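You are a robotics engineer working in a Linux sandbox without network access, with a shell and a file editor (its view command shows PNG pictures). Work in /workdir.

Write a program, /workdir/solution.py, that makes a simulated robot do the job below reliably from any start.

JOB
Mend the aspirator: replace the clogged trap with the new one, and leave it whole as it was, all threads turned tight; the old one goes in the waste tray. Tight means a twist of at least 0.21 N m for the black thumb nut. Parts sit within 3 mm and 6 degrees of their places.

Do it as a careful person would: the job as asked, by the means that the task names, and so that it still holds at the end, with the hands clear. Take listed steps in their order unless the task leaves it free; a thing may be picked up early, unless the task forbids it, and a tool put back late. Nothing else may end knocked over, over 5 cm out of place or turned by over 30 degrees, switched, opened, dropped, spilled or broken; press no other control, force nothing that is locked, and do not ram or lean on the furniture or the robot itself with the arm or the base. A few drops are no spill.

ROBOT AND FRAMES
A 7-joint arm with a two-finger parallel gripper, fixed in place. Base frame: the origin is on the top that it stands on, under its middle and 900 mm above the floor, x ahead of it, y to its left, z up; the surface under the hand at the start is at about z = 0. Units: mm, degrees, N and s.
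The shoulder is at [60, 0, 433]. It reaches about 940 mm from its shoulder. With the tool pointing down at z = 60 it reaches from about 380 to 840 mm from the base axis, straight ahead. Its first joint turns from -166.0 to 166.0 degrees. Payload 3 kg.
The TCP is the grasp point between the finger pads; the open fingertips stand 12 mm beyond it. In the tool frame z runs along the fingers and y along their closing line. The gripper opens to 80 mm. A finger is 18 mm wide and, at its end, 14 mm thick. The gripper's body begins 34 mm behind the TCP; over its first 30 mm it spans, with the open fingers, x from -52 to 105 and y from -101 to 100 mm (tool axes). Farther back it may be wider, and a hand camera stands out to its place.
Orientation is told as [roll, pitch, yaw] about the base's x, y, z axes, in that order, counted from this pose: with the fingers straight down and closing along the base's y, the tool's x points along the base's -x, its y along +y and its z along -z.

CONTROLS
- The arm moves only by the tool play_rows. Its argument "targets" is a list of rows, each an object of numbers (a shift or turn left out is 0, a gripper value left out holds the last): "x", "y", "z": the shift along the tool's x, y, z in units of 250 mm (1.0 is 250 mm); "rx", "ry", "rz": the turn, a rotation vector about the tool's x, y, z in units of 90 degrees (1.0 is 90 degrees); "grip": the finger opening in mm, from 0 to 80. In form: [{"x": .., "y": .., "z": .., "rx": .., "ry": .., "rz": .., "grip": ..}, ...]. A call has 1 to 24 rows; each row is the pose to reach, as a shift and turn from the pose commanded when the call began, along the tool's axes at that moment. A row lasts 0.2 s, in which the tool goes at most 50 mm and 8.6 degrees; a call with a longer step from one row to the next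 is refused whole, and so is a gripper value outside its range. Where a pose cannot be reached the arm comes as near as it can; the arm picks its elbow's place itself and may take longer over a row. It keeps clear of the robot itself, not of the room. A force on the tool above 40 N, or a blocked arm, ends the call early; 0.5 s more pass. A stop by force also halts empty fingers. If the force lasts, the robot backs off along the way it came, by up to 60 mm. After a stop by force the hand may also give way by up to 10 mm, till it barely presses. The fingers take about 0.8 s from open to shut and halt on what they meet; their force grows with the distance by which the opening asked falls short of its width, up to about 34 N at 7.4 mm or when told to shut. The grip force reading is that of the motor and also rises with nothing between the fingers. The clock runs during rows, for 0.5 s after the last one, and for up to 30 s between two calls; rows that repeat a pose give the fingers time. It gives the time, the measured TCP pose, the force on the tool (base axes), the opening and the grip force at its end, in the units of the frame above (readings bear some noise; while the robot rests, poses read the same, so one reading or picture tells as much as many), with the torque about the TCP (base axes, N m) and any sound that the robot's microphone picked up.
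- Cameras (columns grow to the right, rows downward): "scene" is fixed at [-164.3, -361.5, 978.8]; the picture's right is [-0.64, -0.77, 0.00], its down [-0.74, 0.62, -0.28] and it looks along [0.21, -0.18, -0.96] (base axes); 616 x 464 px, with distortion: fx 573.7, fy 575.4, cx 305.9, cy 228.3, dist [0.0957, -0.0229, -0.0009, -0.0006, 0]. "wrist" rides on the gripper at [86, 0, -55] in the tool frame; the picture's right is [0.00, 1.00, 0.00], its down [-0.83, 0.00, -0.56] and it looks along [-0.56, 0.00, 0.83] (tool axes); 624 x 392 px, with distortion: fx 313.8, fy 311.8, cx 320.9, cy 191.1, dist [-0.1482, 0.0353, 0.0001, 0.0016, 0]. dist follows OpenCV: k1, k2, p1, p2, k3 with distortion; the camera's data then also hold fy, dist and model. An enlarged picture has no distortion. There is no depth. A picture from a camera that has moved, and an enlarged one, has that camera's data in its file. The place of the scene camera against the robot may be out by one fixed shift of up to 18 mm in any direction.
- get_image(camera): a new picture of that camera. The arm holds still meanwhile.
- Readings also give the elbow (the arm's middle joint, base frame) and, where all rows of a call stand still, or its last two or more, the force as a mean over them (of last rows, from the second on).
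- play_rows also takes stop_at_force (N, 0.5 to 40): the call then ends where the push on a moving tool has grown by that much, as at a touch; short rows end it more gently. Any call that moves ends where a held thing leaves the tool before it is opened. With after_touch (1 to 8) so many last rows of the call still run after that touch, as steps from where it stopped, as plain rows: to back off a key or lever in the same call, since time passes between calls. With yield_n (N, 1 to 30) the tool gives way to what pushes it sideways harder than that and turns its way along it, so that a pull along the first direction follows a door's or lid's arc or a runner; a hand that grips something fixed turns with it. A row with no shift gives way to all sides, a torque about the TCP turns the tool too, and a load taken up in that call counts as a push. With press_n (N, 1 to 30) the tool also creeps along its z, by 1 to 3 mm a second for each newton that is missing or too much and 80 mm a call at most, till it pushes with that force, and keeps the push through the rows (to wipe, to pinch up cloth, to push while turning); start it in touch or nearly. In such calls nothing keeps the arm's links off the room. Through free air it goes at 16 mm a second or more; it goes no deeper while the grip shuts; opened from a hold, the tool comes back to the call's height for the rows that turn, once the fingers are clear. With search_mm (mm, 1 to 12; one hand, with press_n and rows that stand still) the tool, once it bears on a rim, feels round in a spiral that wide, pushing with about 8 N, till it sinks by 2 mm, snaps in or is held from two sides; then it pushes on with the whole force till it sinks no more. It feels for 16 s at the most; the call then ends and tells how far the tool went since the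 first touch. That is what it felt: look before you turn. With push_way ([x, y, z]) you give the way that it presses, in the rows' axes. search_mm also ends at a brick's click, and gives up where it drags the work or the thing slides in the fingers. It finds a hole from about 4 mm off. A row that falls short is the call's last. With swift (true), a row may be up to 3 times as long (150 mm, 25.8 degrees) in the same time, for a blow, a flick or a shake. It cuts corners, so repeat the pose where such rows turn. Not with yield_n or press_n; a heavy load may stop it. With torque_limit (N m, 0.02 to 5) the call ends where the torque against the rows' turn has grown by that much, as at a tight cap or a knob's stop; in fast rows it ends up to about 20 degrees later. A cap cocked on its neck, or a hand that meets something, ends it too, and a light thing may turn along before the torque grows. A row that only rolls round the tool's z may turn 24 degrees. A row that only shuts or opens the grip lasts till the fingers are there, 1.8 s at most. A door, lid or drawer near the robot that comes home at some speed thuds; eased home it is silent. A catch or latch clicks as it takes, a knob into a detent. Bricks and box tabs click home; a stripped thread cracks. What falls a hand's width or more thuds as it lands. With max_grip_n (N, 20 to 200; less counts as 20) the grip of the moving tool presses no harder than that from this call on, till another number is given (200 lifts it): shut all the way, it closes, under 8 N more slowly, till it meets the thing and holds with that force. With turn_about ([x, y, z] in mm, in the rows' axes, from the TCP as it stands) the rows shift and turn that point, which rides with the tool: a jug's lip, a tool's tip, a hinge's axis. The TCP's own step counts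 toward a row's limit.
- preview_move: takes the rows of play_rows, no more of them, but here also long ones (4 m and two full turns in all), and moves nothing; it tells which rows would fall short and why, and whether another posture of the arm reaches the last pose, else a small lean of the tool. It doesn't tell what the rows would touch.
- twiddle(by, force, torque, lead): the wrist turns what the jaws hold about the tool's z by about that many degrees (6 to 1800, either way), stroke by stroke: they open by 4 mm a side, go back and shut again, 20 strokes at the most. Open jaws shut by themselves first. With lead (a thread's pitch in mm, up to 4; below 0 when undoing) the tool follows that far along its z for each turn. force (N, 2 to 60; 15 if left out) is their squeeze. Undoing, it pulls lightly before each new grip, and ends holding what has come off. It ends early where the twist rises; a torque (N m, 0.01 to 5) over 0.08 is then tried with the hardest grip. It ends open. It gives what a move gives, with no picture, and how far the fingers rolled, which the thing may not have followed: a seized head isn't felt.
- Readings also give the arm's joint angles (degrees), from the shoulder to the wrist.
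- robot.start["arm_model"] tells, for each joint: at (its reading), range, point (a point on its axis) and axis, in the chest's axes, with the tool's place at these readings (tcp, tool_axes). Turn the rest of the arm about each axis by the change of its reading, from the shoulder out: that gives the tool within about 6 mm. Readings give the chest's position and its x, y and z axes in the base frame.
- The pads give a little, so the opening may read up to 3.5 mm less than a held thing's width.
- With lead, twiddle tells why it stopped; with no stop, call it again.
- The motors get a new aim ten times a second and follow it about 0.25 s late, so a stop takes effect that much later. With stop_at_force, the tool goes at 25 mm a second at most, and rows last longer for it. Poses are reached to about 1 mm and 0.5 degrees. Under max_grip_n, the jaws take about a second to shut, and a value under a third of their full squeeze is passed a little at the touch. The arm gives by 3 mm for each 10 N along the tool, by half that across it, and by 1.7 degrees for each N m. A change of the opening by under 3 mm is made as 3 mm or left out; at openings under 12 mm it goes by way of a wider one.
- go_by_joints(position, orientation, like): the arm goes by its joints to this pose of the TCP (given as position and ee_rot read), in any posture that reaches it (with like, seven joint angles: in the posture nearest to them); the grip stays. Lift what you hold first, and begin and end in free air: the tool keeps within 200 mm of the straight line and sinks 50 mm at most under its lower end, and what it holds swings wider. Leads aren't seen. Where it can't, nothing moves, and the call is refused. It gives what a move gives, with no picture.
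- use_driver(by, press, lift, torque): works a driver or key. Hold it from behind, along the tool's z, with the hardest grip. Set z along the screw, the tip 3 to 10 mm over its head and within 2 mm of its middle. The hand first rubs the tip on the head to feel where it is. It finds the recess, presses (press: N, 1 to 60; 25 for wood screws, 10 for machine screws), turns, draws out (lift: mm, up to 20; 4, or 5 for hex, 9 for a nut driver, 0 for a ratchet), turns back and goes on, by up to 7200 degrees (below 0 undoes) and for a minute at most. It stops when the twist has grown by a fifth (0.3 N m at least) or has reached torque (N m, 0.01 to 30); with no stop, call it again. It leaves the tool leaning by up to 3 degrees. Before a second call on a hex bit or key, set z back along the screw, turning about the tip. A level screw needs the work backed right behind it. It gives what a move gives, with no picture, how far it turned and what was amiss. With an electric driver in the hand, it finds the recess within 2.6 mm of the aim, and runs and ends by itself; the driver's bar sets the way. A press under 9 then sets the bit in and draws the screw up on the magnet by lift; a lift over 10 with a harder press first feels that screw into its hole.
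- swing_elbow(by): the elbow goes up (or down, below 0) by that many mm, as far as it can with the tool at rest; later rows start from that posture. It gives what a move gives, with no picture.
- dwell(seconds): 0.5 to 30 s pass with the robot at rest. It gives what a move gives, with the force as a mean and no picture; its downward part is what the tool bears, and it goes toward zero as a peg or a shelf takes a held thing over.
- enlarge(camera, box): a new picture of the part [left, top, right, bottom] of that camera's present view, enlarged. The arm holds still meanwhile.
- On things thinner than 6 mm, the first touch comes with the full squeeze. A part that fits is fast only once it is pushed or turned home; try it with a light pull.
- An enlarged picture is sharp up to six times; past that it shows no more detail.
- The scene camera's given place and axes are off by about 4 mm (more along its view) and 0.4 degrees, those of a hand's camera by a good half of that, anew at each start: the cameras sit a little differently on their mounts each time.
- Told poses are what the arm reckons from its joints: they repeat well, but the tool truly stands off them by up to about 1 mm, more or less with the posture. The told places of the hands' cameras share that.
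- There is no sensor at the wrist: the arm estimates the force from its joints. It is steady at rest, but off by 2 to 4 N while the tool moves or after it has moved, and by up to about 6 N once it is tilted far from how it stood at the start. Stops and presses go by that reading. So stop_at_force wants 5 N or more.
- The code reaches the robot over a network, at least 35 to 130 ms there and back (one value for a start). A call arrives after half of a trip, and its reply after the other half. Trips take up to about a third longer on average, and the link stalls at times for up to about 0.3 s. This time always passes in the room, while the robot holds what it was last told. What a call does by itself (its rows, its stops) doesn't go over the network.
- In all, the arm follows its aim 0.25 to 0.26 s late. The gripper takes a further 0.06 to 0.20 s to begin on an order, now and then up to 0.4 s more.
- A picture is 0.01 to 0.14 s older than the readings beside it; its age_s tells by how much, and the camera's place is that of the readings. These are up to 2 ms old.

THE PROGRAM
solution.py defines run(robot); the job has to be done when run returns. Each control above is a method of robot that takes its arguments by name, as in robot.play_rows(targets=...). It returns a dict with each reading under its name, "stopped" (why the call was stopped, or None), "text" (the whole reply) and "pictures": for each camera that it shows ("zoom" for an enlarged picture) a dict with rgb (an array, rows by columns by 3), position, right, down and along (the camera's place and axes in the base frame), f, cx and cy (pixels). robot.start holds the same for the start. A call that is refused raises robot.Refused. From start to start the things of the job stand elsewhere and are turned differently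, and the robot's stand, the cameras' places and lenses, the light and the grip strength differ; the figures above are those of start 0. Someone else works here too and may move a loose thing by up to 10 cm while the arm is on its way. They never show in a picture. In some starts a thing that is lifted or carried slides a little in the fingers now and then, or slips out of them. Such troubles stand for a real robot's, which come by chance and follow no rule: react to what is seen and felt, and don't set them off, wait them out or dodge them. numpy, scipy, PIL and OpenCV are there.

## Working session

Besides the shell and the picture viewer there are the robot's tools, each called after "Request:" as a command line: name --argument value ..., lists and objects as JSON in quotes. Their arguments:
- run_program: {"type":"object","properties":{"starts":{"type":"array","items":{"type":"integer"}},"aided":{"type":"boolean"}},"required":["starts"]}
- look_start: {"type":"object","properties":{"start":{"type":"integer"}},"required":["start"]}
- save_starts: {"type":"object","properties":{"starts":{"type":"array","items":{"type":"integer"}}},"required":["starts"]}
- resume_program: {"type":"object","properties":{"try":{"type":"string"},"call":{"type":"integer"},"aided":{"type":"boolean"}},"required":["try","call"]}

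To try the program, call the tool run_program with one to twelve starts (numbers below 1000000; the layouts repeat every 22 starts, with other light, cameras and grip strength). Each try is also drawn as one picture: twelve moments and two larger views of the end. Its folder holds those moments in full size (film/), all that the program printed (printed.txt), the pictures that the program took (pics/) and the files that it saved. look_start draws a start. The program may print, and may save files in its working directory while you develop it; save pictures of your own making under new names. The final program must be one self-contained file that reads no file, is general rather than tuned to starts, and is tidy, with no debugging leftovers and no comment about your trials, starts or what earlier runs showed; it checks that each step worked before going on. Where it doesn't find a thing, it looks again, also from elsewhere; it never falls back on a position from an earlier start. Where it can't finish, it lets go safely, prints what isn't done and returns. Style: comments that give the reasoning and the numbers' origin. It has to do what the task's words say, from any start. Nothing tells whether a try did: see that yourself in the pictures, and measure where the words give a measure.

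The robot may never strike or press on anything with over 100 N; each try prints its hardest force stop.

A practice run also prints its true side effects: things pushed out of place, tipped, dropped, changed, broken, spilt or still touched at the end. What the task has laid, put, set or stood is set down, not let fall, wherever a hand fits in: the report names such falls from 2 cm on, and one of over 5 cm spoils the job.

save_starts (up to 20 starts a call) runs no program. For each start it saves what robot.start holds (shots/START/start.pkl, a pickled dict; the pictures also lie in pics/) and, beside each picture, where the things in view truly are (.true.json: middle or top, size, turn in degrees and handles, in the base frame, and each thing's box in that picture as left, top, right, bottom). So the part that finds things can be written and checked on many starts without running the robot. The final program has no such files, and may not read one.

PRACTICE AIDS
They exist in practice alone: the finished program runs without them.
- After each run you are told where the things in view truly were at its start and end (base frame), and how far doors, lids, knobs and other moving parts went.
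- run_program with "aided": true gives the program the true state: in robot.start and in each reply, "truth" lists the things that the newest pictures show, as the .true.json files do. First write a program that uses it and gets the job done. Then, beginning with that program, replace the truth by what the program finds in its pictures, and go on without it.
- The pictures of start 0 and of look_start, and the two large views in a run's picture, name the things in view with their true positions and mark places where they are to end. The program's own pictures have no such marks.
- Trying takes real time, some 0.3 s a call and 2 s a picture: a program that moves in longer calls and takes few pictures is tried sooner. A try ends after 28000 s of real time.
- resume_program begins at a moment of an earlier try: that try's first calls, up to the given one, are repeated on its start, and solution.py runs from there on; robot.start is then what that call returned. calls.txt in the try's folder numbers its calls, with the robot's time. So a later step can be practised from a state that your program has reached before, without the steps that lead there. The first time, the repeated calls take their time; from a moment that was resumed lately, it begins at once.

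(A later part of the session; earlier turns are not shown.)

Request:
run_program --starts '[34,35,36,37,38,39,40,41,42,43,44,45]' --aided true

```text
start 34: the program ran to its end; ended at 1168 s after 804 calls; force stops 0; side effects: none; picture: runs/015_start34/film.png
truly, at the start (base frame, mm): new trap middle [716.0, 221.0, 40.0], turned -159.0 degrees; blue baffle middle [447.0, 190.0, 107.0], turned -148.0 degrees; clear dome middle [447.0, 190.0, 117.0], turned -148.0 degrees; clamp bar middle [447.0, 190.0, 136.0], turned -148.0 degrees; black thumb nut middle [493.0, 219.0, 149.0], turned -148.0 degrees; black thumb nut middle [401.0, 162.0, 149.0], turned -148.0 degrees; suction waste top [282.0, 29.0, 12.0], turned -148.0 degrees; aspirator middle [451.0, 184.0, 81.0], turned -148.0 degrees; aspirator board middle [447.0, 190.0, 4.0], turned -148.0 degrees; waste tray middle [282.0, 29.0, 22.0], turned -148.0 degrees; leaflet middle [566.0, -78.0, 133.0], turned -137.0 degrees
truly, at the end (base frame, mm): blue baffle middle [447.0, 191.0, 107.0], turned -148.0 degrees; clear dome middle [447.0, 191.0, 117.0], turned -148.0 degrees; clamp bar middle [447.0, 190.0, 136.0], turned -148.0 degrees; black thumb nut middle [492.0, 219.0, 149.0], turned 52.0 degrees; black thumb nut middle [401.0, 162.0, 149.0], turned 52.0 degrees; clogged trap middle [311.0, 11.0, 44.0], turned -174.0 degrees; suction waste top [282.0, 29.0, 12.0], turned -148.0 degrees; waste tray middle [282.0, 29.0, 22.0], turned -148.0 degrees; leaflet middle [566.0, -78.0, 133.0], turned -137.0 degrees; aspirator middle [451.0, 184.0, 81.0], turned -148.0 degrees; aspirator board middle [447.0, 190.0, 4.0], turned -148.0 degrees; folded scrub top middle [174.0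, -276.0, 29.0], turned -147.0 degrees; folded scrub top middle [181.0, -278.0, 9.0], turned -149.0 degrees
DROP thumb nut down ground 19
Trying again to take off the thumb nut: it slipped out of the fingers
DROP thumb nut down ground 24
Trying again to take off the thumb nut: it slipped out of the fingers
DROP new trap down stack 7
DROP dome down stack 16
Trying again to fit the dome: the dome stops 17 mm over its seat
sim 1167.8 real 2455 cpu 57

start 35: the program ran to its end; ended at 1014 s after 690 calls; force stops 0; side effects: none; picture: runs/015_start35/film.png
truly, at the start (base frame, mm): new trap middle [488.0, 383.0, 40.0], turned 30.0 degrees; blue baffle middle [359.0, 404.0, 107.0], turned -123.0 degrees; clear dome middle [359.0, 404.0, 117.0], turned -123.0 degrees; clamp bar middle [359.0, 404.0, 136.0], turned -123.0 degrees; black thumb nut middle [388.0, 449.0, 149.0], turned -123.0 degrees; black thumb nut middle [329.0, 358.0, 149.0], turned -123.0 degrees; suction waste top [278.0, 188.0, 12.0], turned -123.0 degrees; aspirator middle [365.0, 400.0, 81.0], turned -123.0 degrees; aspirator board middle [359.0, 404.0, 4.0], turned -123.0 degrees; leaflet middle [614.0, 240.0, 133.0], turned -114.0 degrees
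truly, at the end (base frame, mm): blue baffle middle [358.0, 405.0, 107.0], turned -124.0 degrees; clear dome middle [358.0, 404.0, 117.0], turned -123.0 degrees; clamp bar middle [358.0, 404.0, 136.0], turned -123.0 degrees; black thumb nut middle [387.0, 449.0, 149.0], turned 56.0 degrees; black thumb nut middle [329.0, 358.0, 149.0], turned 11.0 degrees; clogged trap middle [313.0, 183.0, 44.0], turned -144.0 degrees; suction waste top [278.0, 188.0, 12.0], turned -123.0 degrees; waste tray middle [278.0, 188.0, 22.0], turned -123.0 degrees; aspirator middle [364.0, 400.0, 81.0], turned -123.0 degrees; aspirator board middle [358.0, 404.0, 4.0], turned -123.0 degrees; leaflet middle [614.0, 240.0, 133.0], turned -114.0 degrees; folded scrub top middle [309.0, -134.0, 29.0], turned -122.0 degrees; folded scrub top middle [316.0, -134.0, 9.0], turned -124.0 degrees
DROP thumb nut down ground 11
Trying again to take off the thumb nut: something is in the way
DROP baffle down ground 8
DROP baffle down stack 23
Trying again to fit the baffle: it slipped out of the fingers
DROP dome up ground 11
DROP thumb nut up ground 8
DROP thumb nut down stack 14
Trying again to screw on the thumb nut: it slipped out of the fingers
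sim 1013.6 real 2145 cpu 53

start 36: the program ran to its end; ended at 1002 s after 690 calls; force stops 0; side effects: none; picture: runs/015_start36/film.png
truly, at the start (base frame, mm): new trap middle [340.0, -179.0, 40.0], turned -117.0 degrees; blue baffle middle [358.0, -410.0, 107.0], turned -58.0 degrees; clear dome middle [358.0, -410.0, 117.0], turned -58.0 degrees; clamp bar middle [359.0, -409.0, 136.0], turned -58.0 degrees; black thumb nut middle [330.0, -364.0, 149.0], turned -58.0 degrees; black thumb nut middle [387.0, -456.0, 149.0], turned -58.0 degrees; suction waste top [519.0, -575.0, 12.0], turned -58.0 degrees; leaflet middle [615.0, -233.0, 133.0], turned -62.0 degrees; aspirator middle [365.0, -406.0, 81.0], turned -58.0 degrees; aspirator board middle [358.0, -410.0, 4.0], turned -58.0 degrees
truly, at the end (base frame, mm): blue baffle middle [358.0, -411.0, 107.0], turned -55.0 degrees; clear dome middle [357.0, -410.0, 117.0], turned -58.0 degrees; clamp bar middle [358.0, -410.0, 136.0], turned -58.0 degrees; black thumb nut middle [330.0, -364.0, 149.0], turned 133.0 degrees; black thumb nut middle [386.0, -456.0, 149.0], turned 92.0 degrees; clogged trap middle [519.0, -575.0, 44.0], turned -51.0 degrees; suction waste top [519.0, -575.0, 12.0], turned -58.0 degrees; waste tray middle [519.0, -575.0, 22.0], turned -58.0 degrees; aspirator middle [364.0, -406.0, 81.0], turned -58.0 degrees; aspirator board middle [358.0, -410.0, 4.0], turned -58.0 degrees; leaflet middle [615.0, -233.0, 133.0], turned -62.0 degrees; folded scrub top middle [824.0, -685.0, 29.0], turned -57.0 degrees; folded scrub top middle [826.0, -678.0, 9.0], turned -60.0 degrees
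DROP dome down ground 8
DROP baffle up stack 8
Trying again to fit the new trap: the new trap has moved
DROP new trap down stack 7
DROP clamp bar up ground 22
Trying again to fit the clamp bar: it slipped out of the fingers
DROP thumb nut up ground 16
Trying again to screw on the thumb nut: it slipped out of the fingers
sim 1001.6 real 2178 cpu 55

start 37: the program ran to its end; ended at 1117 s after 807 calls; force stops 0; side effects: none; picture: runs/015_start37/film.png
truly, at the start (base frame, mm): new trap middle [241.0, -233.0, 40.0], turned -59.0 degrees; blue baffle middle [187.0, -486.0, 107.0], turned -77.0 degrees; clear dome middle [187.0, -486.0, 117.0], turned -77.0 degrees; clamp bar middle [187.0, -486.0, 136.0], turned -77.0 degrees; black thumb nut middle [174.0, -434.0, 149.0], turned -77.0 degrees; black thumb nut middle [199.0, -539.0, 149.0], turned -77.0 degrees; suction waste top [287.0, -694.0, 12.0], turned -77.0 degrees; leaflet middle [471.0, -481.0, 133.0], turned -77.0 degrees
truly, at the end (base frame, mm): blue baffle middle [187.0, -488.0, 107.0], turned -76.0 degrees; clear dome middle [187.0, -487.0, 117.0], turned -79.0 degrees; clamp bar middle [188.0, -487.0, 136.0], turned -77.0 degrees; black thumb nut middle [175.0, -434.0, 149.0], turned 92.0 degrees; black thumb nut middle [200.0, -539.0, 149.0], turned 35.0 degrees; clogged trap middle [288.0, -695.0, 44.0], turned -71.0 degrees; suction waste top [288.0, -694.0, 12.0], turned -77.0 degrees; waste tray middle [288.0, -694.0, 22.0], turned -77.0 degrees; aspirator middle [195.0, -485.0, 81.0], turned -77.0 degrees; leaflet middle [471.0, -481.0, 133.0], turned -77.0 degrees; aspirator board middle [187.0, -487.0, 4.0], turned -77.0 degrees; folded scrub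 top middle [542.0, -894.0, 29.0], turned -75.0 degrees; folded scrub top middle [546.0, -888.0, 9.0], turned -78.0 degrees
DROP clamp bar down ground 16
Trying again to take off the clamp bar: it slipped out of the fingers
DROP clogged trap down ground 8
DROP baffle up ground 6
DROP dome down stack 24
Trying again to fit the dome: it slipped out of the fingers
Trying again to fit the clamp bar: the clamp bar is not home
sim 1117.0 real 2497 cpu 54

start 38: the program ran to its end; ended at 459 s after 314 calls; force stops 0; side effects: suction baffle is still touched; picture: runs/015_start38/film.png
truly, at the start (base frame, mm): new trap middle [182.0, -270.0, 40.0], turned -36.0 degrees; blue baffle middle [59.0, -453.0, 107.0], turned -94.0 degrees; clear dome middle [59.0, -453.0, 117.0], turned -94.0 degrees; clamp bar middle [59.0, -453.0, 136.0], turned -94.0 degrees; black thumb nut middle [63.0, -399.0, 149.0], turned -94.0 degrees; black thumb nut middle [55.0, -507.0, 149.0], turned -94.0 degrees; suction waste top [93.0, -681.0, 12.0], turned -94.0 degrees; leaflet middle [374.0, -461.0, 133.0], turned -95.0 degrees; aspirator middle [66.0, -453.0, 81.0], turned -94.0 degrees; aspirator board middle [59.0, -453.0, 4.0], turned -94.0 degrees
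truly, at the end (base frame, mm): new trap middle [182.0, -270.0, 40.0], turned -36.0 degrees; blue baffle middle [60.0, -452.0, 268.0], turned -94.0 degrees; clear dome middle [99.0, -586.0, 22.0], turned -94.0 degrees; clamp bar middle [-49.0, -674.0, 13.0], turned -94.0 degrees; black thumb nut middle [-20.0, -578.0, 16.0], turned 95.0 degrees; black thumb nut middle [-12.0, -318.0, 16.0], turned 102.0 degrees; clogged trap middle [59.0, -452.0, 86.0], turned -94.0 degrees; suction waste top [93.0, -681.0, 12.0], turned -94.0 degrees; aspirator middle [66.0, -453.0, 81.0], turned -94.0 degrees; aspirator board middle [59.0, -453.0, 4.0], turned -94.0 degrees; waste tray middle [93.0, -681.0, 22.0], turned -94.0 degrees; leaflet middle [374.0, -461.0, 133.0], turned -95.0 degrees
DROP thumb nut up stack 27
Trying again to take off the thumb nut: it slipped out of the fingers
DROP thumb nut down ground 28
Trying again to take off the thumb nut: it slipped out of the fingers
DROP thumb nut down ground 18
Trying again to take off the thumb nut: it slipped out of the fingers
DROP clamp bar up stack 14
Trying again to take off the clamp bar: it slipped out of the fingers
Stopped: there is no room for the baffle. Not done: take off the baffle; put the clogged trap in the tray; fit the new trap; fit the baffle; fit the dome; fit the clamp bar; screw on the thumb nut; screw on the thumb nut; tighten the thumb nuts; see that the clogged trap is still in the tray.
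The baffle could not be set down: there is no room for the baffle
sim 459.2 real 1008 cpu 43

start 39: the program ran to its end; ended at 1128 s after 774 calls; force stops 0; side effects: none; picture: runs/015_start39/film.png
truly, at the start (base frame, mm): new trap middle [286.0, -353.0, 40.0], turned 93.0 degrees; blue baffle middle [211.0, -511.0, 107.0], turned -76.0 degrees; clear dome middle [211.0, -511.0, 117.0], turned -76.0 degrees; clamp bar middle [211.0, -511.0, 136.0], turned -76.0 degrees; black thumb nut middle [199.0, -458.0, 149.0], turned -76.0 degrees; black thumb nut middle [224.0, -563.0, 149.0], turned -76.0 degrees; suction waste top [313.0, -718.0, 12.0], turned -76.0 degrees; aspirator middle [219.0, -509.0, 81.0], turned -76.0 degrees; aspirator board middle [211.0, -511.0, 4.0], turned -76.0 degrees; leaflet middle [488.0, -440.0, 133.0], turned -70.0 degrees
truly, at the end (base frame, mm): blue baffle middle [212.0, -512.0, 107.0], turned -80.0 degrees; clear dome middle [211.0, -512.0, 117.0], turned -76.0 degrees; clamp bar middle [212.0, -511.0, 136.0], turned -77.0 degrees; black thumb nut middle [199.0, -459.0, 149.0], turned -76.0 degrees; black thumb nut middle [224.0, -564.0, 149.0], turned -79.0 degrees; clogged trap middle [295.0, -712.0, 44.0], turned -70.0 degrees; suction waste top [313.0, -718.0, 12.0], turned -76.0 degrees; waste tray middle [313.0, -718.0, 22.0], turned -76.0 degrees; aspirator middle [219.0, -509.0, 81.0], turned -77.0 degrees; aspirator board middle [211.0, -511.0, 4.0], turned -76.0 degrees; leaflet middle [488.0, -440.0, 133.0], turned -70.0 degrees; folded scrub top middle [568.0, -917.0, 29.0], turned -75.0 degrees; folded scrub top middle [572.0, -911.0, 9.0], turned -78.0 degrees
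DROP thumb nut down ground 13
Trying again to take off the thumb nut: it slipped out of the fingers
DROP thumb nut down ground 18
Trying again to take off the thumb nut: it slipped out of the fingers
DROP clamp bar down ground 24
Trying again to take off the clamp bar: it slipped out of the fingers
DROP clogged trap down ground 17
Trying again to put the clogged trap in the tray: it slipped out of the fingers
DROP baffle up ground 24
Trying again to fit the baffle: it slipped out of the fingers
DROP dome up ground 25
Trying again to fit the dome: it slipped out of the fingers
DROP dome down stack 27
Trying again to fit the dome: it slipped out of the fingers
sim 1127.5 real 2357 cpu 61

start 40: the program ran to its end; ended at 1129 s after 801 calls; force stops 0; side effects: none; picture: runs/015_start40/film.png
truly, at the start (base frame, mm): new trap middle [172.0, -334.0, 40.0], turned -10.0 degrees; blue baffle middle [78.0, -521.0, 107.0], turned -90.0 degrees; clear dome middle [78.0, -521.0, 117.0], turned -90.0 degrees; clamp bar middle [78.0, -521.0, 136.0], turned -90.0 degrees; black thumb nut middle [77.0, -467.0, 149.0], turned -90.0 degrees; black thumb nut middle [78.0, -575.0, 149.0], turned -90.0 degrees; suction waste top [129.0, -746.0, 12.0], turned -90.0 degrees; aspirator middle [85.0, -521.0, 81.0], turned -90.0 degrees
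truly, at the end (base frame, mm): blue baffle middle [77.0, -522.0, 107.0], turned -101.0 degrees; clear dome middle [77.0, -522.0, 117.0], turned -90.0 degrees; clamp bar middle [78.0, -521.0, 136.0], turned -90.0 degrees; black thumb nut middle [77.0, -467.0, 149.0], turned -8.0 degrees; black thumb nut middle [78.0, -575.0, 149.0], turned 26.0 degrees; clogged trap middle [129.0, -735.0, 44.0], turned -84.0 degrees; suction waste top [129.0, -746.0, 12.0], turned -90.0 degrees; waste tray middle [129.0, -746.0, 22.0], turned -90.0 degrees; aspirator middle [85.0, -521.0, 81.0], turned -90.0 degrees; aspirator board middle [78.0, -521.0, 4.0], turned -90.0 degrees; leaflet middle [379.0, -521.0, 133.0], turned -81.0 degrees; folded scrub top middle [332.0, -998.0, 29.0], turned -88.0 degrees; folded scrub top middle [337.0, -994.0, 9.0], turned -91.0 degrees
DROP clamp bar up stack 27
Trying again to take off the clamp bar: it slipped out of the fingers
DROP baffle up stack 27
Trying again to take off the baffle: it slipped out of the fingers
DROP baffle down ground 9
Trying again to take off the baffle: something is in the way
Trying again to fit the baffle: the baffle has moved
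DROP baffle up ground 27
Trying again to fit the baffle: it slipped out of the fingers
DROP baffle down ground 14
Trying again to fit the baffle: something is in the way
DROP thumb nut up ground 14
Trying again to screw on the thumb nut: it slipped out of the fingers
sim 1128.8 real 2364 cpu 59

start 41: the program ran to its end; ended at 1012 s after 747 calls; force stops 0; side effects: none; picture: runs/015_start41/film.png
truly, at the start (base frame, mm): new trap middle [614.0, 193.0, 40.0], turned 163.0 degrees; blue baffle middle [489.0, 261.0, 107.0], turned -144.0 degrees; clear dome middle [489.0, 261.0, 117.0], turned -144.0 degrees; clamp bar middle [489.0, 261.0, 136.0], turned -144.0 degrees; black thumb nut middle [533.0, 293.0, 149.0], turned -144.0 degrees; black thumb nut middle [445.0, 229.0, 149.0], turned -144.0 degrees; suction waste top [337.0, 88.0, 12.0], turned -144.0 degrees; leaflet middle [674.0, 23.0, 133.0], turned -144.0 degrees; aspirator middle [494.0, 255.0, 81.0], turned -144.0 degrees; waste tray middle [337.0, 88.0, 22.0], turned -144.0 degrees
truly, at the end (base frame, mm): blue baffle middle [490.0, 261.0, 107.0], turned -144.0 degrees; clear dome middle [489.0, 261.0, 117.0], turned -144.0 degrees; clamp bar middle [490.0, 261.0, 136.0], turned -144.0 degrees; black thumb nut middle [533.0, 293.0, 149.0], turned 64.0 degrees; black thumb nut middle [446.0, 229.0, 149.0], turned -32.0 degrees; clogged trap middle [369.0, 71.0, 44.0], turned -167.0 degrees; suction waste top [337.0, 88.0, 12.0], turned -144.0 degrees; waste tray middle [337.0, 88.0, 22.0], turned -144.0 degrees; aspirator middle [494.0, 255.0, 81.0], turned -144.0 degrees; aspirator board middle [489.0, 261.0, 4.0], turned -144.0 degrees; leaflet middle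 [674.0, 23.0, 133.0], turned -144.0 degrees; folded scrub top middle [251.0, -224.0, 29.0], turned -143.0 degrees; folded scrub top middle [257.0, -226.0, 9.0], turned -145.0 degrees
DROP baffle up stack 19
Trying again to take off the baffle: it slipped out of the fingers
DROP thumb nut up ground 11
DROP thumb nut up ground 6
sim 1012.1 real 2240 cpu 52

start 42: the program ran to its end; ended at 967 s after 693 calls; force stops 0; side effects: none; picture: runs/015_start42/film.png
truly, at the start (base frame, mm): new trap middle [534.0, 491.0, 40.0], turned -135.0 degrees; blue baffle middle [364.0, 407.0, 107.0], turned -124.0 degrees; clear dome middle [364.0, 407.0, 117.0], turned -124.0 degrees; clamp bar middle [364.0, 407.0, 136.0], turned -124.0 degrees; black thumb nut middle [394.0, 452.0, 149.0], turned -124.0 degrees; black thumb nut middle [334.0, 362.0, 149.0], turned -124.0 degrees; suction waste top [281.0, 192.0, 12.0], turned -124.0 degrees; aspirator middle [370.0, 403.0, 81.0], turned -124.0 degrees
truly, at the end (base frame, mm): blue baffle middle [365.0, 407.0, 107.0], turned -115.0 degrees; clear dome middle [364.0, 407.0, 117.0], turned -124.0 degrees; clamp bar middle [364.0, 407.0, 136.0], turned -123.0 degrees; black thumb nut middle [394.0, 452.0, 149.0], turned 58.0 degrees; black thumb nut middle [334.0, 362.0, 149.0], turned 72.0 degrees; clogged trap middle [316.0, 187.0, 44.0], turned -144.0 degrees; suction waste top [281.0, 192.0, 12.0], turned -124.0 degrees; waste tray middle [281.0, 192.0, 22.0], turned -124.0 degrees; aspirator middle [370.0, 403.0, 81.0], turned -124.0 degrees; aspirator board middle [364.0, 407.0, 4.0], turned -124.0 degrees; leaflet middle [627.0, 259.0, 133.0], turned -125.0 degrees; folded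 scrub top middle [309.0, -131.0, 29.0], turned -122.0 degrees; folded scrub top middle [316.0, -130.0, 9.0], turned -125.0 degrees
DROP clamp bar up stack 21
Trying again to take off the clamp bar: it slipped out of the fingers
Trying again to take off the clamp bar: it slipped out of the fingers
DROP dome up stack 17
DROP baffle up stack 18
Trying again to take off the baffle: it slipped out of the fingers
DROP baffle down ground 7
Trying again to take off the baffle: something is in the way
DROP clogged trap up stack 16
DROP clogged trap down ground 10
Trying again to put the clogged trap in the tray: something is in the way
sim 967.4 real 2099 cpu 54

start 43: the program ran to its end; ended at 1231 s after 923 calls; force stops 0; side effects: none; picture: runs/015_start43/film.png
truly, at the start (base frame, mm): new trap middle [554.0, 215.0, 40.0], turned 129.0 degrees; blue baffle middle [460.0, 296.0, 107.0], turned -139.0 degrees; clear dome middle [460.0, 296.0, 117.0], turned -139.0 degrees; clamp bar middle [461.0, 296.0, 136.0], turned -139.0 degrees; black thumb nut middle [501.0, 332.0, 149.0], turned -139.0 degrees; black thumb nut middle [420.0, 261.0, 149.0], turned -139.0 degrees; suction waste top [324.0, 111.0, 12.0], turned -139.0 degrees; folded scrub top middle [265.0, -208.0, 29.0], turned -138.0 degrees; folded scrub top middle [272.0, -209.0, 9.0], turned -140.0 degrees; leaflet middle [654.0, 84.0, 133.0], turned -131.0 degrees
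truly, at the end (base frame, mm): blue baffle middle [460.0, 296.0, 107.0], turned -119.0 degrees; clear dome middle [459.0, 296.0, 117.0], turned -144.0 degrees; clamp bar middle [461.0, 297.0, 136.0], turned -139.0 degrees; black thumb nut middle [501.0, 332.0, 149.0], turned 55.0 degrees; black thumb nut middle [419.0, 261.0, 149.0], turned -83.0 degrees; clogged trap middle [357.0, 97.0, 44.0], turned -162.0 degrees; suction waste top [324.0, 111.0, 12.0], turned -139.0 degrees; waste tray middle [324.0, 111.0, 22.0], turned -139.0 degrees; aspirator middle [465.0, 291.0, 81.0], turned -139.0 degrees; leaflet middle [654.0, 84.0, 133.0], turned -131.0 degrees; aspirator board middle [461.0, 297.0, 4.0], turned -139.0 degrees; folded scrub top middle [265.0, -208.0, 29.0], turned -138.0 degrees; folded scrub top middle [272.0, -209.0, 9.0], turned -140.0 degrees
DROP thumb nut down ground 16
Trying again to take off the thumb nut: it slipped out of the fingers
DROP clamp bar up stack 28
Trying again to take off the clamp bar: it slipped out of the fingers
DROP clamp bar down ground 10
Trying again to take off the clamp bar: it slipped out of the fingers
DROP dome down ground 8
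Trying again to take off the dome: something is in the way
DROP baffle up stack 15
Trying again to take off the baffle: it slipped out of the fingers
DROP new trap down stack 19
DROP thumb nut up ground 12
Trying again to screw on the thumb nut: it slipped out of the fingers
DROP thumb nut down stack 22
Trying again to screw on the thumb nut: it slipped out of the fingers
sim 1231.4 real 2543 cpu 57

start 44: the program ran to its end; ended at 895 s after 639 calls; force stops 0; side effects: none; picture: runs/015_start44/film.png
truly, at the start (base frame, mm): new trap middle [154.0, -316.0, 40.0], turned 73.0 degrees; blue baffle middle [23.0, -532.0, 107.0], turned -97.0 degrees; clear dome middle [23.0, -532.0, 117.0], turned -97.0 degrees; clamp bar middle [23.0, -532.0, 136.0], turned -97.0 degrees; black thumb nut middle [30.0, -479.0, 149.0], turned -97.0 degrees; black thumb nut middle [16.0, -586.0, 149.0], turned -97.0 degrees; suction waste top [44.0, -762.0, 12.0], turned -97.0 degrees; leaflet middle [346.0, -613.0, 133.0], turned -111.0 degrees; rumpled scrub top middle [299.0, -82.0, 44.0], its own corners (two of the hem, then the upper outer ends) [[295.0, -176.0, 3.0], [281.0, -69.0, 2.0], [417.0, -177.0, 12.0], [231.0, -143.0, 1.0]], the middle of its top edge [345.0, 24.0, 5.0], 12% lying open
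truly, at the end (base frame, mm): blue baffle middle [23.0, -533.0, 107.0], turned -97.0 degrees; clear dome middle [23.0, -533.0, 117.0], turned -97.0 degrees; clamp bar middle [23.0, -532.0, 136.0], turned -97.0 degrees; black thumb nut middle [30.0, -478.0, 149.0], turned 89.0 degrees; black thumb nut middle [16.0, -585.0, 149.0], turned 52.0 degrees; clogged trap middle [40.0, -745.0, 44.0], turned -92.0 degrees; suction waste top [44.0, -762.0, 12.0], turned -97.0 degrees; waste tray middle [44.0, -762.0, 22.0], turned -97.0 degrees; aspirator middle [30.0, -533.0, 81.0], turned -97.0 degrees; aspirator board middle [23.0, -532.0, 4.0], turned -97.0 degrees; leaflet middle [346.0, -613.0, 133.0], turned -111.0 degrees; folded scrub top middle [212.0, -1038.0, 29.0], turned -96.0 degrees; folded scrub top middle [218.0, -1035.0, 9.0], turned -99.0 degrees
DROP baffle up stack 10
DROP dome up ground 23
Trying again to fit the dome: it slipped out of the fingers
DROP clamp bar up ground 12
Trying again to fit the clamp bar: it slipped out of the fingers
sim 894.6 real 2005 cpu 51

start 45: the program ran to its end; ended at 790 s after 546 calls; force stops 4, the hardest at 99 N; side effects: none; picture: runs/015_start45/film.png
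truly, at the start (base frame, mm): new trap middle [691.0, 254.0, 40.0], turned 174.0 degrees; blue baffle middle [488.0, 255.0, 107.0], turned -144.0 degrees; clear dome middle [488.0, 255.0, 117.0], turned -144.0 degrees; clamp bar middle [488.0, 255.0, 136.0], turned -144.0 degrees; black thumb nut middle [531.0, 287.0, 149.0], turned -144.0 degrees; black thumb nut middle [444.0, 224.0, 149.0], turned -144.0 degrees; suction waste top [334.0, 83.0, 12.0], turned -144.0 degrees; aspirator middle [492.0, 249.0, 81.0], turned -144.0 degrees; aspirator board middle [488.0, 255.0, 4.0], turned -144.0 degrees; waste tray middle [334.0, 83.0, 22.0], turned -144.0 degrees
truly, at the end (base frame, mm): blue baffle middle [488.0, 256.0, 107.0], turned -136.0 degrees; clear dome middle [488.0, 256.0, 117.0], turned -144.0 degrees; clamp bar middle [487.0, 255.0, 136.0], turned -144.0 degrees; black thumb nut middle [645.0, 121.0, 12.0], turned -63.0 degrees; black thumb nut middle [336.0, 243.0, 16.0], turned 56.0 degrees; clogged trap middle [370.0, 66.0, 44.0], turned -167.0 degrees; suction waste top [335.0, 83.0, 12.0], turned -144.0 degrees; aspirator middle [492.0, 249.0, 81.0], turned -144.0 degrees; aspirator board middle [488.0, 255.0, 4.0], turned -144.0 degrees; waste tray middle [335.0, 83.0, 22.0], turned -144.0 degrees; leaflet middle [618.0, -15.0, 133.0], turned -152.0 degrees
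DROP clogged trap down ground 20
Trying again to put the clogged trap in the tray: it slipped out of the fingers
DROP new trap up ground 7
DROP baffle down stack 16
Trying again to fit the baffle: it slipped out of the fingers
Trying again to fit the dome: it slipped out of the fingers
DROP dome down stack 26
Trying again to fit the dome: it slipped out of the fingers
DROP thumb nut down stack 25
Trying again to screw on the thumb nut: it slipped out of the fingers
Trying again to screw on the thumb nut: the thumb nut is not seen from close by
Trying again to screw on the thumb nut: the thumb nut is not seen from close by
Trying again to screw on the thumb nut: the thumb nut is not seen from close by
Trying again to screw on the thumb nut: stopped in row 2: the force on the tool passed its limit at 78 N (the readings are from after the stop); the commanded pose is now the measured one
Trying again to screw on the thumb nut: stopped in row 2: the force on the tool passed its limit at 94 N (the readings are from after the stop); the commanded pose is now the measured one
Trying again to screw on the thumb nut: stopped in row 2: the force on the tool passed its limit at 99 N (the readings are from after the stop); the commanded pose is now the measured one
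Trying again to screw on the thumb nut: stopped in row 2: the force on the tool passed its limit at 96 N (the readings are from after the stop); the commanded pose is now the measured one
Stopped: it went wrong eight times. Not done: screw on the thumb nut; screw on the thumb nut; tighten the thumb nuts; see that the clogged trap is still in the tray.
sim 790.0 real 1563 cpu 60
```

```bash
cd /workdir; n=$(grep -n "^DROP thumb nut" runs/015_start45/trace.txt | tail -1 | cut -d: -f1); tail -n +$n runs/015_start45/trace.txt | grep -v "q 0.[0-3]\|q -0" | cut -c1-200 | sed -n '1,30p'; echo ...; grep -B4 "passed its limit" runs/015_start45/trace.txt | cut -c1-170 | head -12
```

```text
DROP thumb nut down True 24.965996811022176
TRUTH [{'name': 'black thumb nut', 'centre': [645.0, 121.0, 12.0], 'size': [30.0, 30.0, 16.0], 'yaw': -63.0, 'tilt': 41, 'foot_top_z': [-7.0, 31.0]}, {'name': 'black thumb nut', 'centre': [336.0, 243.
684.5 screw_on/lower_onto/go/travel/_mv/move [-54.8, 1.1, 182.5] [-0.2, -0.1, -152.8] F [0.1, 0.6, -0.4] T -0.04 w 0.0 q [13, 126]  
685.5 back_off/grip [-54.7, 1.2, 182.5] [-0.2, 0.0, -152.8] F [0.0, 0.7, -0.4] T -0.04 w 10.1 q [13, 126]  
686.4 back_off/rise/_mv/move [-54.7, 0.7, 190.7] [-0.1, 0.0, -152.7] F [-0.1, 1.1, -2.0] T -0.03 w 10.1 q [13, 126]  
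690.6 take/locate/go/travel/_mv/move [-54.9, 0.8, 223.7] [0.2, -0.3, 67.2] F [0.6, 0.3, -3.1] T 0.06 w 46.0 q [-9, 126]  
692.0 take/locate/go/travel/_mv/move [-54.4, 0.5, 230.5] [0.4, 0.0, 35.9] F [-1.6, 1.9, -2.7] T 0.11 w 46.0 q [-16, 126]  
692.9 take/locate/go/travel/_mv/move [-54.5, 0.8, 230.6] [0.3, 0.1, 36.1] F [-1.8, 2.2, -2.5] T 0.1 w 46.0 q [-15, 126]  
696.5 take/locate/search_for/go/travel/_mv/move [-0.4, -18.8, 270.0] [0.2, -0.1, -54.3] F [-0.3, 0.4, -1.1] T -0.07 w 80.0 q [-28, 137]  
697.3 take/locate/search_for/go/travel/_mv/move [-0.6, -19.0, 270.3] [0.2, 0.0, -54.1] F [-0.4, 0.6, -1.1] T -0.09 w 80.0 q [-27, 137]  
  fit 92 take/locate/search_for/scan NUT q 0.59 board [-47.55, 201.32, 0.0] d [-0.39, 0.68, 0.0] tilt 0.0 hand [-220.41, 45.7, 270.46]
  fit 92 take/locate/search_for/scan NUT q 0.54 board [-6.85, -18.46, 50.0] d [-3.85, 1.54, 0.0] tilt 0.0 hand [-0.58, 5.45, 220.32]
  fit 92 take/locate/search_for/scan NUT q 0.44 board [78.35, 39.48, 50.0] d [-0.65, -1.52, 0.0] tilt 0.0 hand [-58.41, -79.82, 220.02]
700.1 take/locate/go/travel/_mv/move [-48.7, 202.6, 190.0] [-0.3, -11.6, -53.7] F [-2.6, 0.3, -2.1] T 0.03 w 46.0 q [-31, 119]  
701.3 take/locate/go/travel/_mv/move [-49.0, 202.2, 91.3] [-0.1, -11.7, -53.7] F [-1.5, 1.0, -1.6] T 0.08 w 46.0 q [-23, 115]  
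702.8 take/locate/search_for/go/travel/rise/_mv/move [-48.6, 202.1, 190.6] [-0.2, -11.7, -53.7] F [0.4, 1.2, -2.6] T -0.26 w 46.0 q [-31, 119]  
704.8 take/locate/search_for/go/travel/_mv/move [-0.4, -19.0, 269.6] [-0.1, 0.2, -54.0] F [1.4, -1.1, -1.3] T 0.06 w 80.0 q [-29, 137]  
705.6 take/locate/search_for/go/travel/_mv/move [-0.5, -18.5, 269.5] [-0.1, 0.3, -54.0] F [1.3, -0.7, -1.4] T 0.06 w 80.0 q [-29, 137]  
  fit 94 take/locate/search_for/scan NUT q 0.61 board [-47.47, 201.65, 0.0] d [-0.3, 1.01, 0.0] tilt 0.0 hand [-221.7, 46.77, 268.26]
  fit 94 take/locate/search_for/scan NUT q 0.57 board [-0.85, -18.85, 50.0] d [-0.85, 1.15, 0.0] tilt 0.0 hand [-0.81, 0.73, 219.5]
708.5 take/locate/go/travel/_mv/move [-48.8, 203.2, 190.3] [-0.1, -11.9, -53.7] F [-2.3, 0.7, -2.3] T 0.04 w 46.0 q [-31, 119]  
709.7 take/locate/go/travel/_mv/move [-49.5, 202.7, 91.2] [-0.1, -12.0, -53.8] F [1.0, 0.6, -0.2] T 0.02 w 46.0 q [-24, 115]  
711.2 take/locate/search_for/go/travel/rise/_mv/move [-48.4, 203.0, 190.5] [0.0, -11.9, -53.7] F [0.1, 0.4, -1.6] T -0.05 w 46.0 q [-31, 119]  
713.2 take/locate/search_for/go/travel/_mv/move [0.1, -19.4, 270.5] [-0.1, 0.0, -54.0] F [0.2, -0.7, -0.6] T 0.02 w 80.0 q [-30, 137]  
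714.1 take/locate/search_for/go/travel/_mv/move [-0.6, -18.9, 270.0] [-0.1, 0.1, -54.0] F [0.2, -1.2, -0.3] T -0.01 w 80.0 q [-30, 137]  
  fit 96 take/locate/search_for/scan NUT q 0.59 board [-47.51, 201.33, 0.0] d [-0.36, 0.69, 0.0] tilt 0.0 hand [-220.88, 46.75, 269.53]
  fit 96 take/locate/search_for/scan NUT q 0.54 board [-4.48, -18.17, 50.0] d [-1.48, 1.83, 0.0] tilt 0.0 hand [-1.18, 4.29, 219.99]
  fit 96 take/locate/search_for/scan NUT q 0.42 board [78.2, 39.29, 50.0] d [-0.8, -1.71, 0.0] tilt 0.0 hand [-58.39, -78.56, 220.04]
715.6 back_off/grip [-0.6, -18.9, 270.0] [-0.1, 0.1, -54.0] F [0.1, -1.1, -0.1] T -0.01 w 80.0 q [-30, 137]  
716.4 back_off/rise/_mv/move [-0.6, -18.9, 270.0] [-0.1, 0.1, -54.0] F [0.1, -1.2, -0.1] T -0.01 w 80.0 q [-30, 137]  
...
769.0 back_off/grip [-0.6, -18.9, 269.9] [0.0, -0.1, -54.1] F [0.2, -0.5, -0.2] T -0.06 w 80.0 q [-34, 137]  
769.9 back_off/rise/_mv/move [-0.7, -18.9, 269.9] [0.0, -0.1, -54.1] F [0.1, -0.5, -0.2] T -0.05 w 80.0 q [-34, 137]  
774.5 take/locate/go/travel/_mv/move [-6.7, -17.5, 210.7] [0.1, 0.1, 88.6] F [-0.5, 0.8, 0.1] T -0.01 w 46.0 q [-15, 136]  
776.4 take/locate/go/travel/_mv/move [-8.7, -16.8, 191.0] [0.1, -0.2, 136.3] F [0.0, -1.4, 1.4] T -0.08 w 46.0 q [-5, 135]  
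777.6 take/locate/go/travel/_mv/move [-9.6, -17.1, 153.0] [0.2, -0.2, 136.0] F [0.4, 1.1, 1.1] T -0.09 w 46.0 q [-5, 134] stopped in row 2: the force on the tool passed i
778.6 back_off/grip [-9.5, -17.1, 152.9] [0.2, -0.2, 136.0] F [0.6, 0.9, -0.9] T -0.09 w 55.9 q [-5, 134]  
779.6 back_off/rise/_mv/move [-9.4, -17.5, 190.2] [0.1, -0.2, 136.0] F [0.5, 0.3, -2.9] T -0.23 w 55.9 q [-6, 135]  
781.1 take/locate/go/travel/_mv/move [-8.6, -18.3, 153.2] [0.2, -0.2, 136.0] F [0.0, 0.3, 0.0] T 0.04 w 46.0 q [-4, 134] stopped in row 2: the force on the tool passed it
782.1 back_off/grip [-8.6, -18.2, 153.0] [0.3, -0.1, 136.0] F [-0.9, -0.4, -0.8] T 0.01 w 56.1 q [-4, 134]  
783.1 back_off/rise/_mv/move [-8.1, -18.3, 190.1] [0.3, -0.1, 136.0] F [-0.3, 0.8, -2.5] T -0.04 w 56.1 q [-5, 135]  
784.5 take/locate/go/travel/_mv/move [-9.2, -18.5, 153.2] [0.4, -0.1, 136.0] F [-1.4, -1.1, -0.4] T 0.01 w 46.0 q [-4, 134] stopped in row 2: the force on the tool passed
786.2 back_off/grip [-9.2, -18.5, 153.0] [0.3, -0.1, 136.0] F [-0.7, -0.2, 0.5] T -0.03 w 56.1 q [-4, 134]  
```

View /workdir/runs/015_start45/film.png

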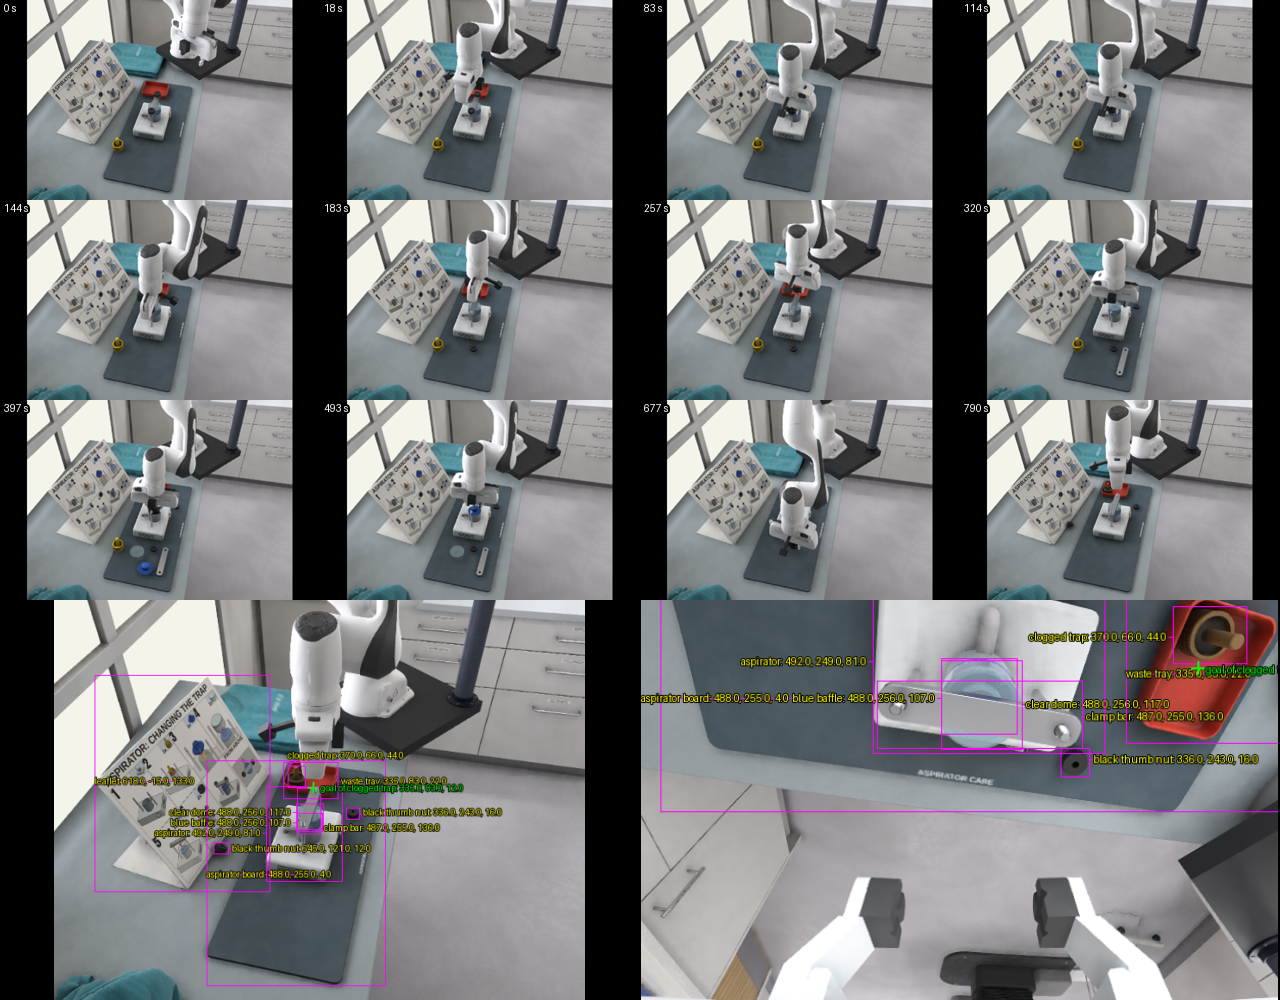

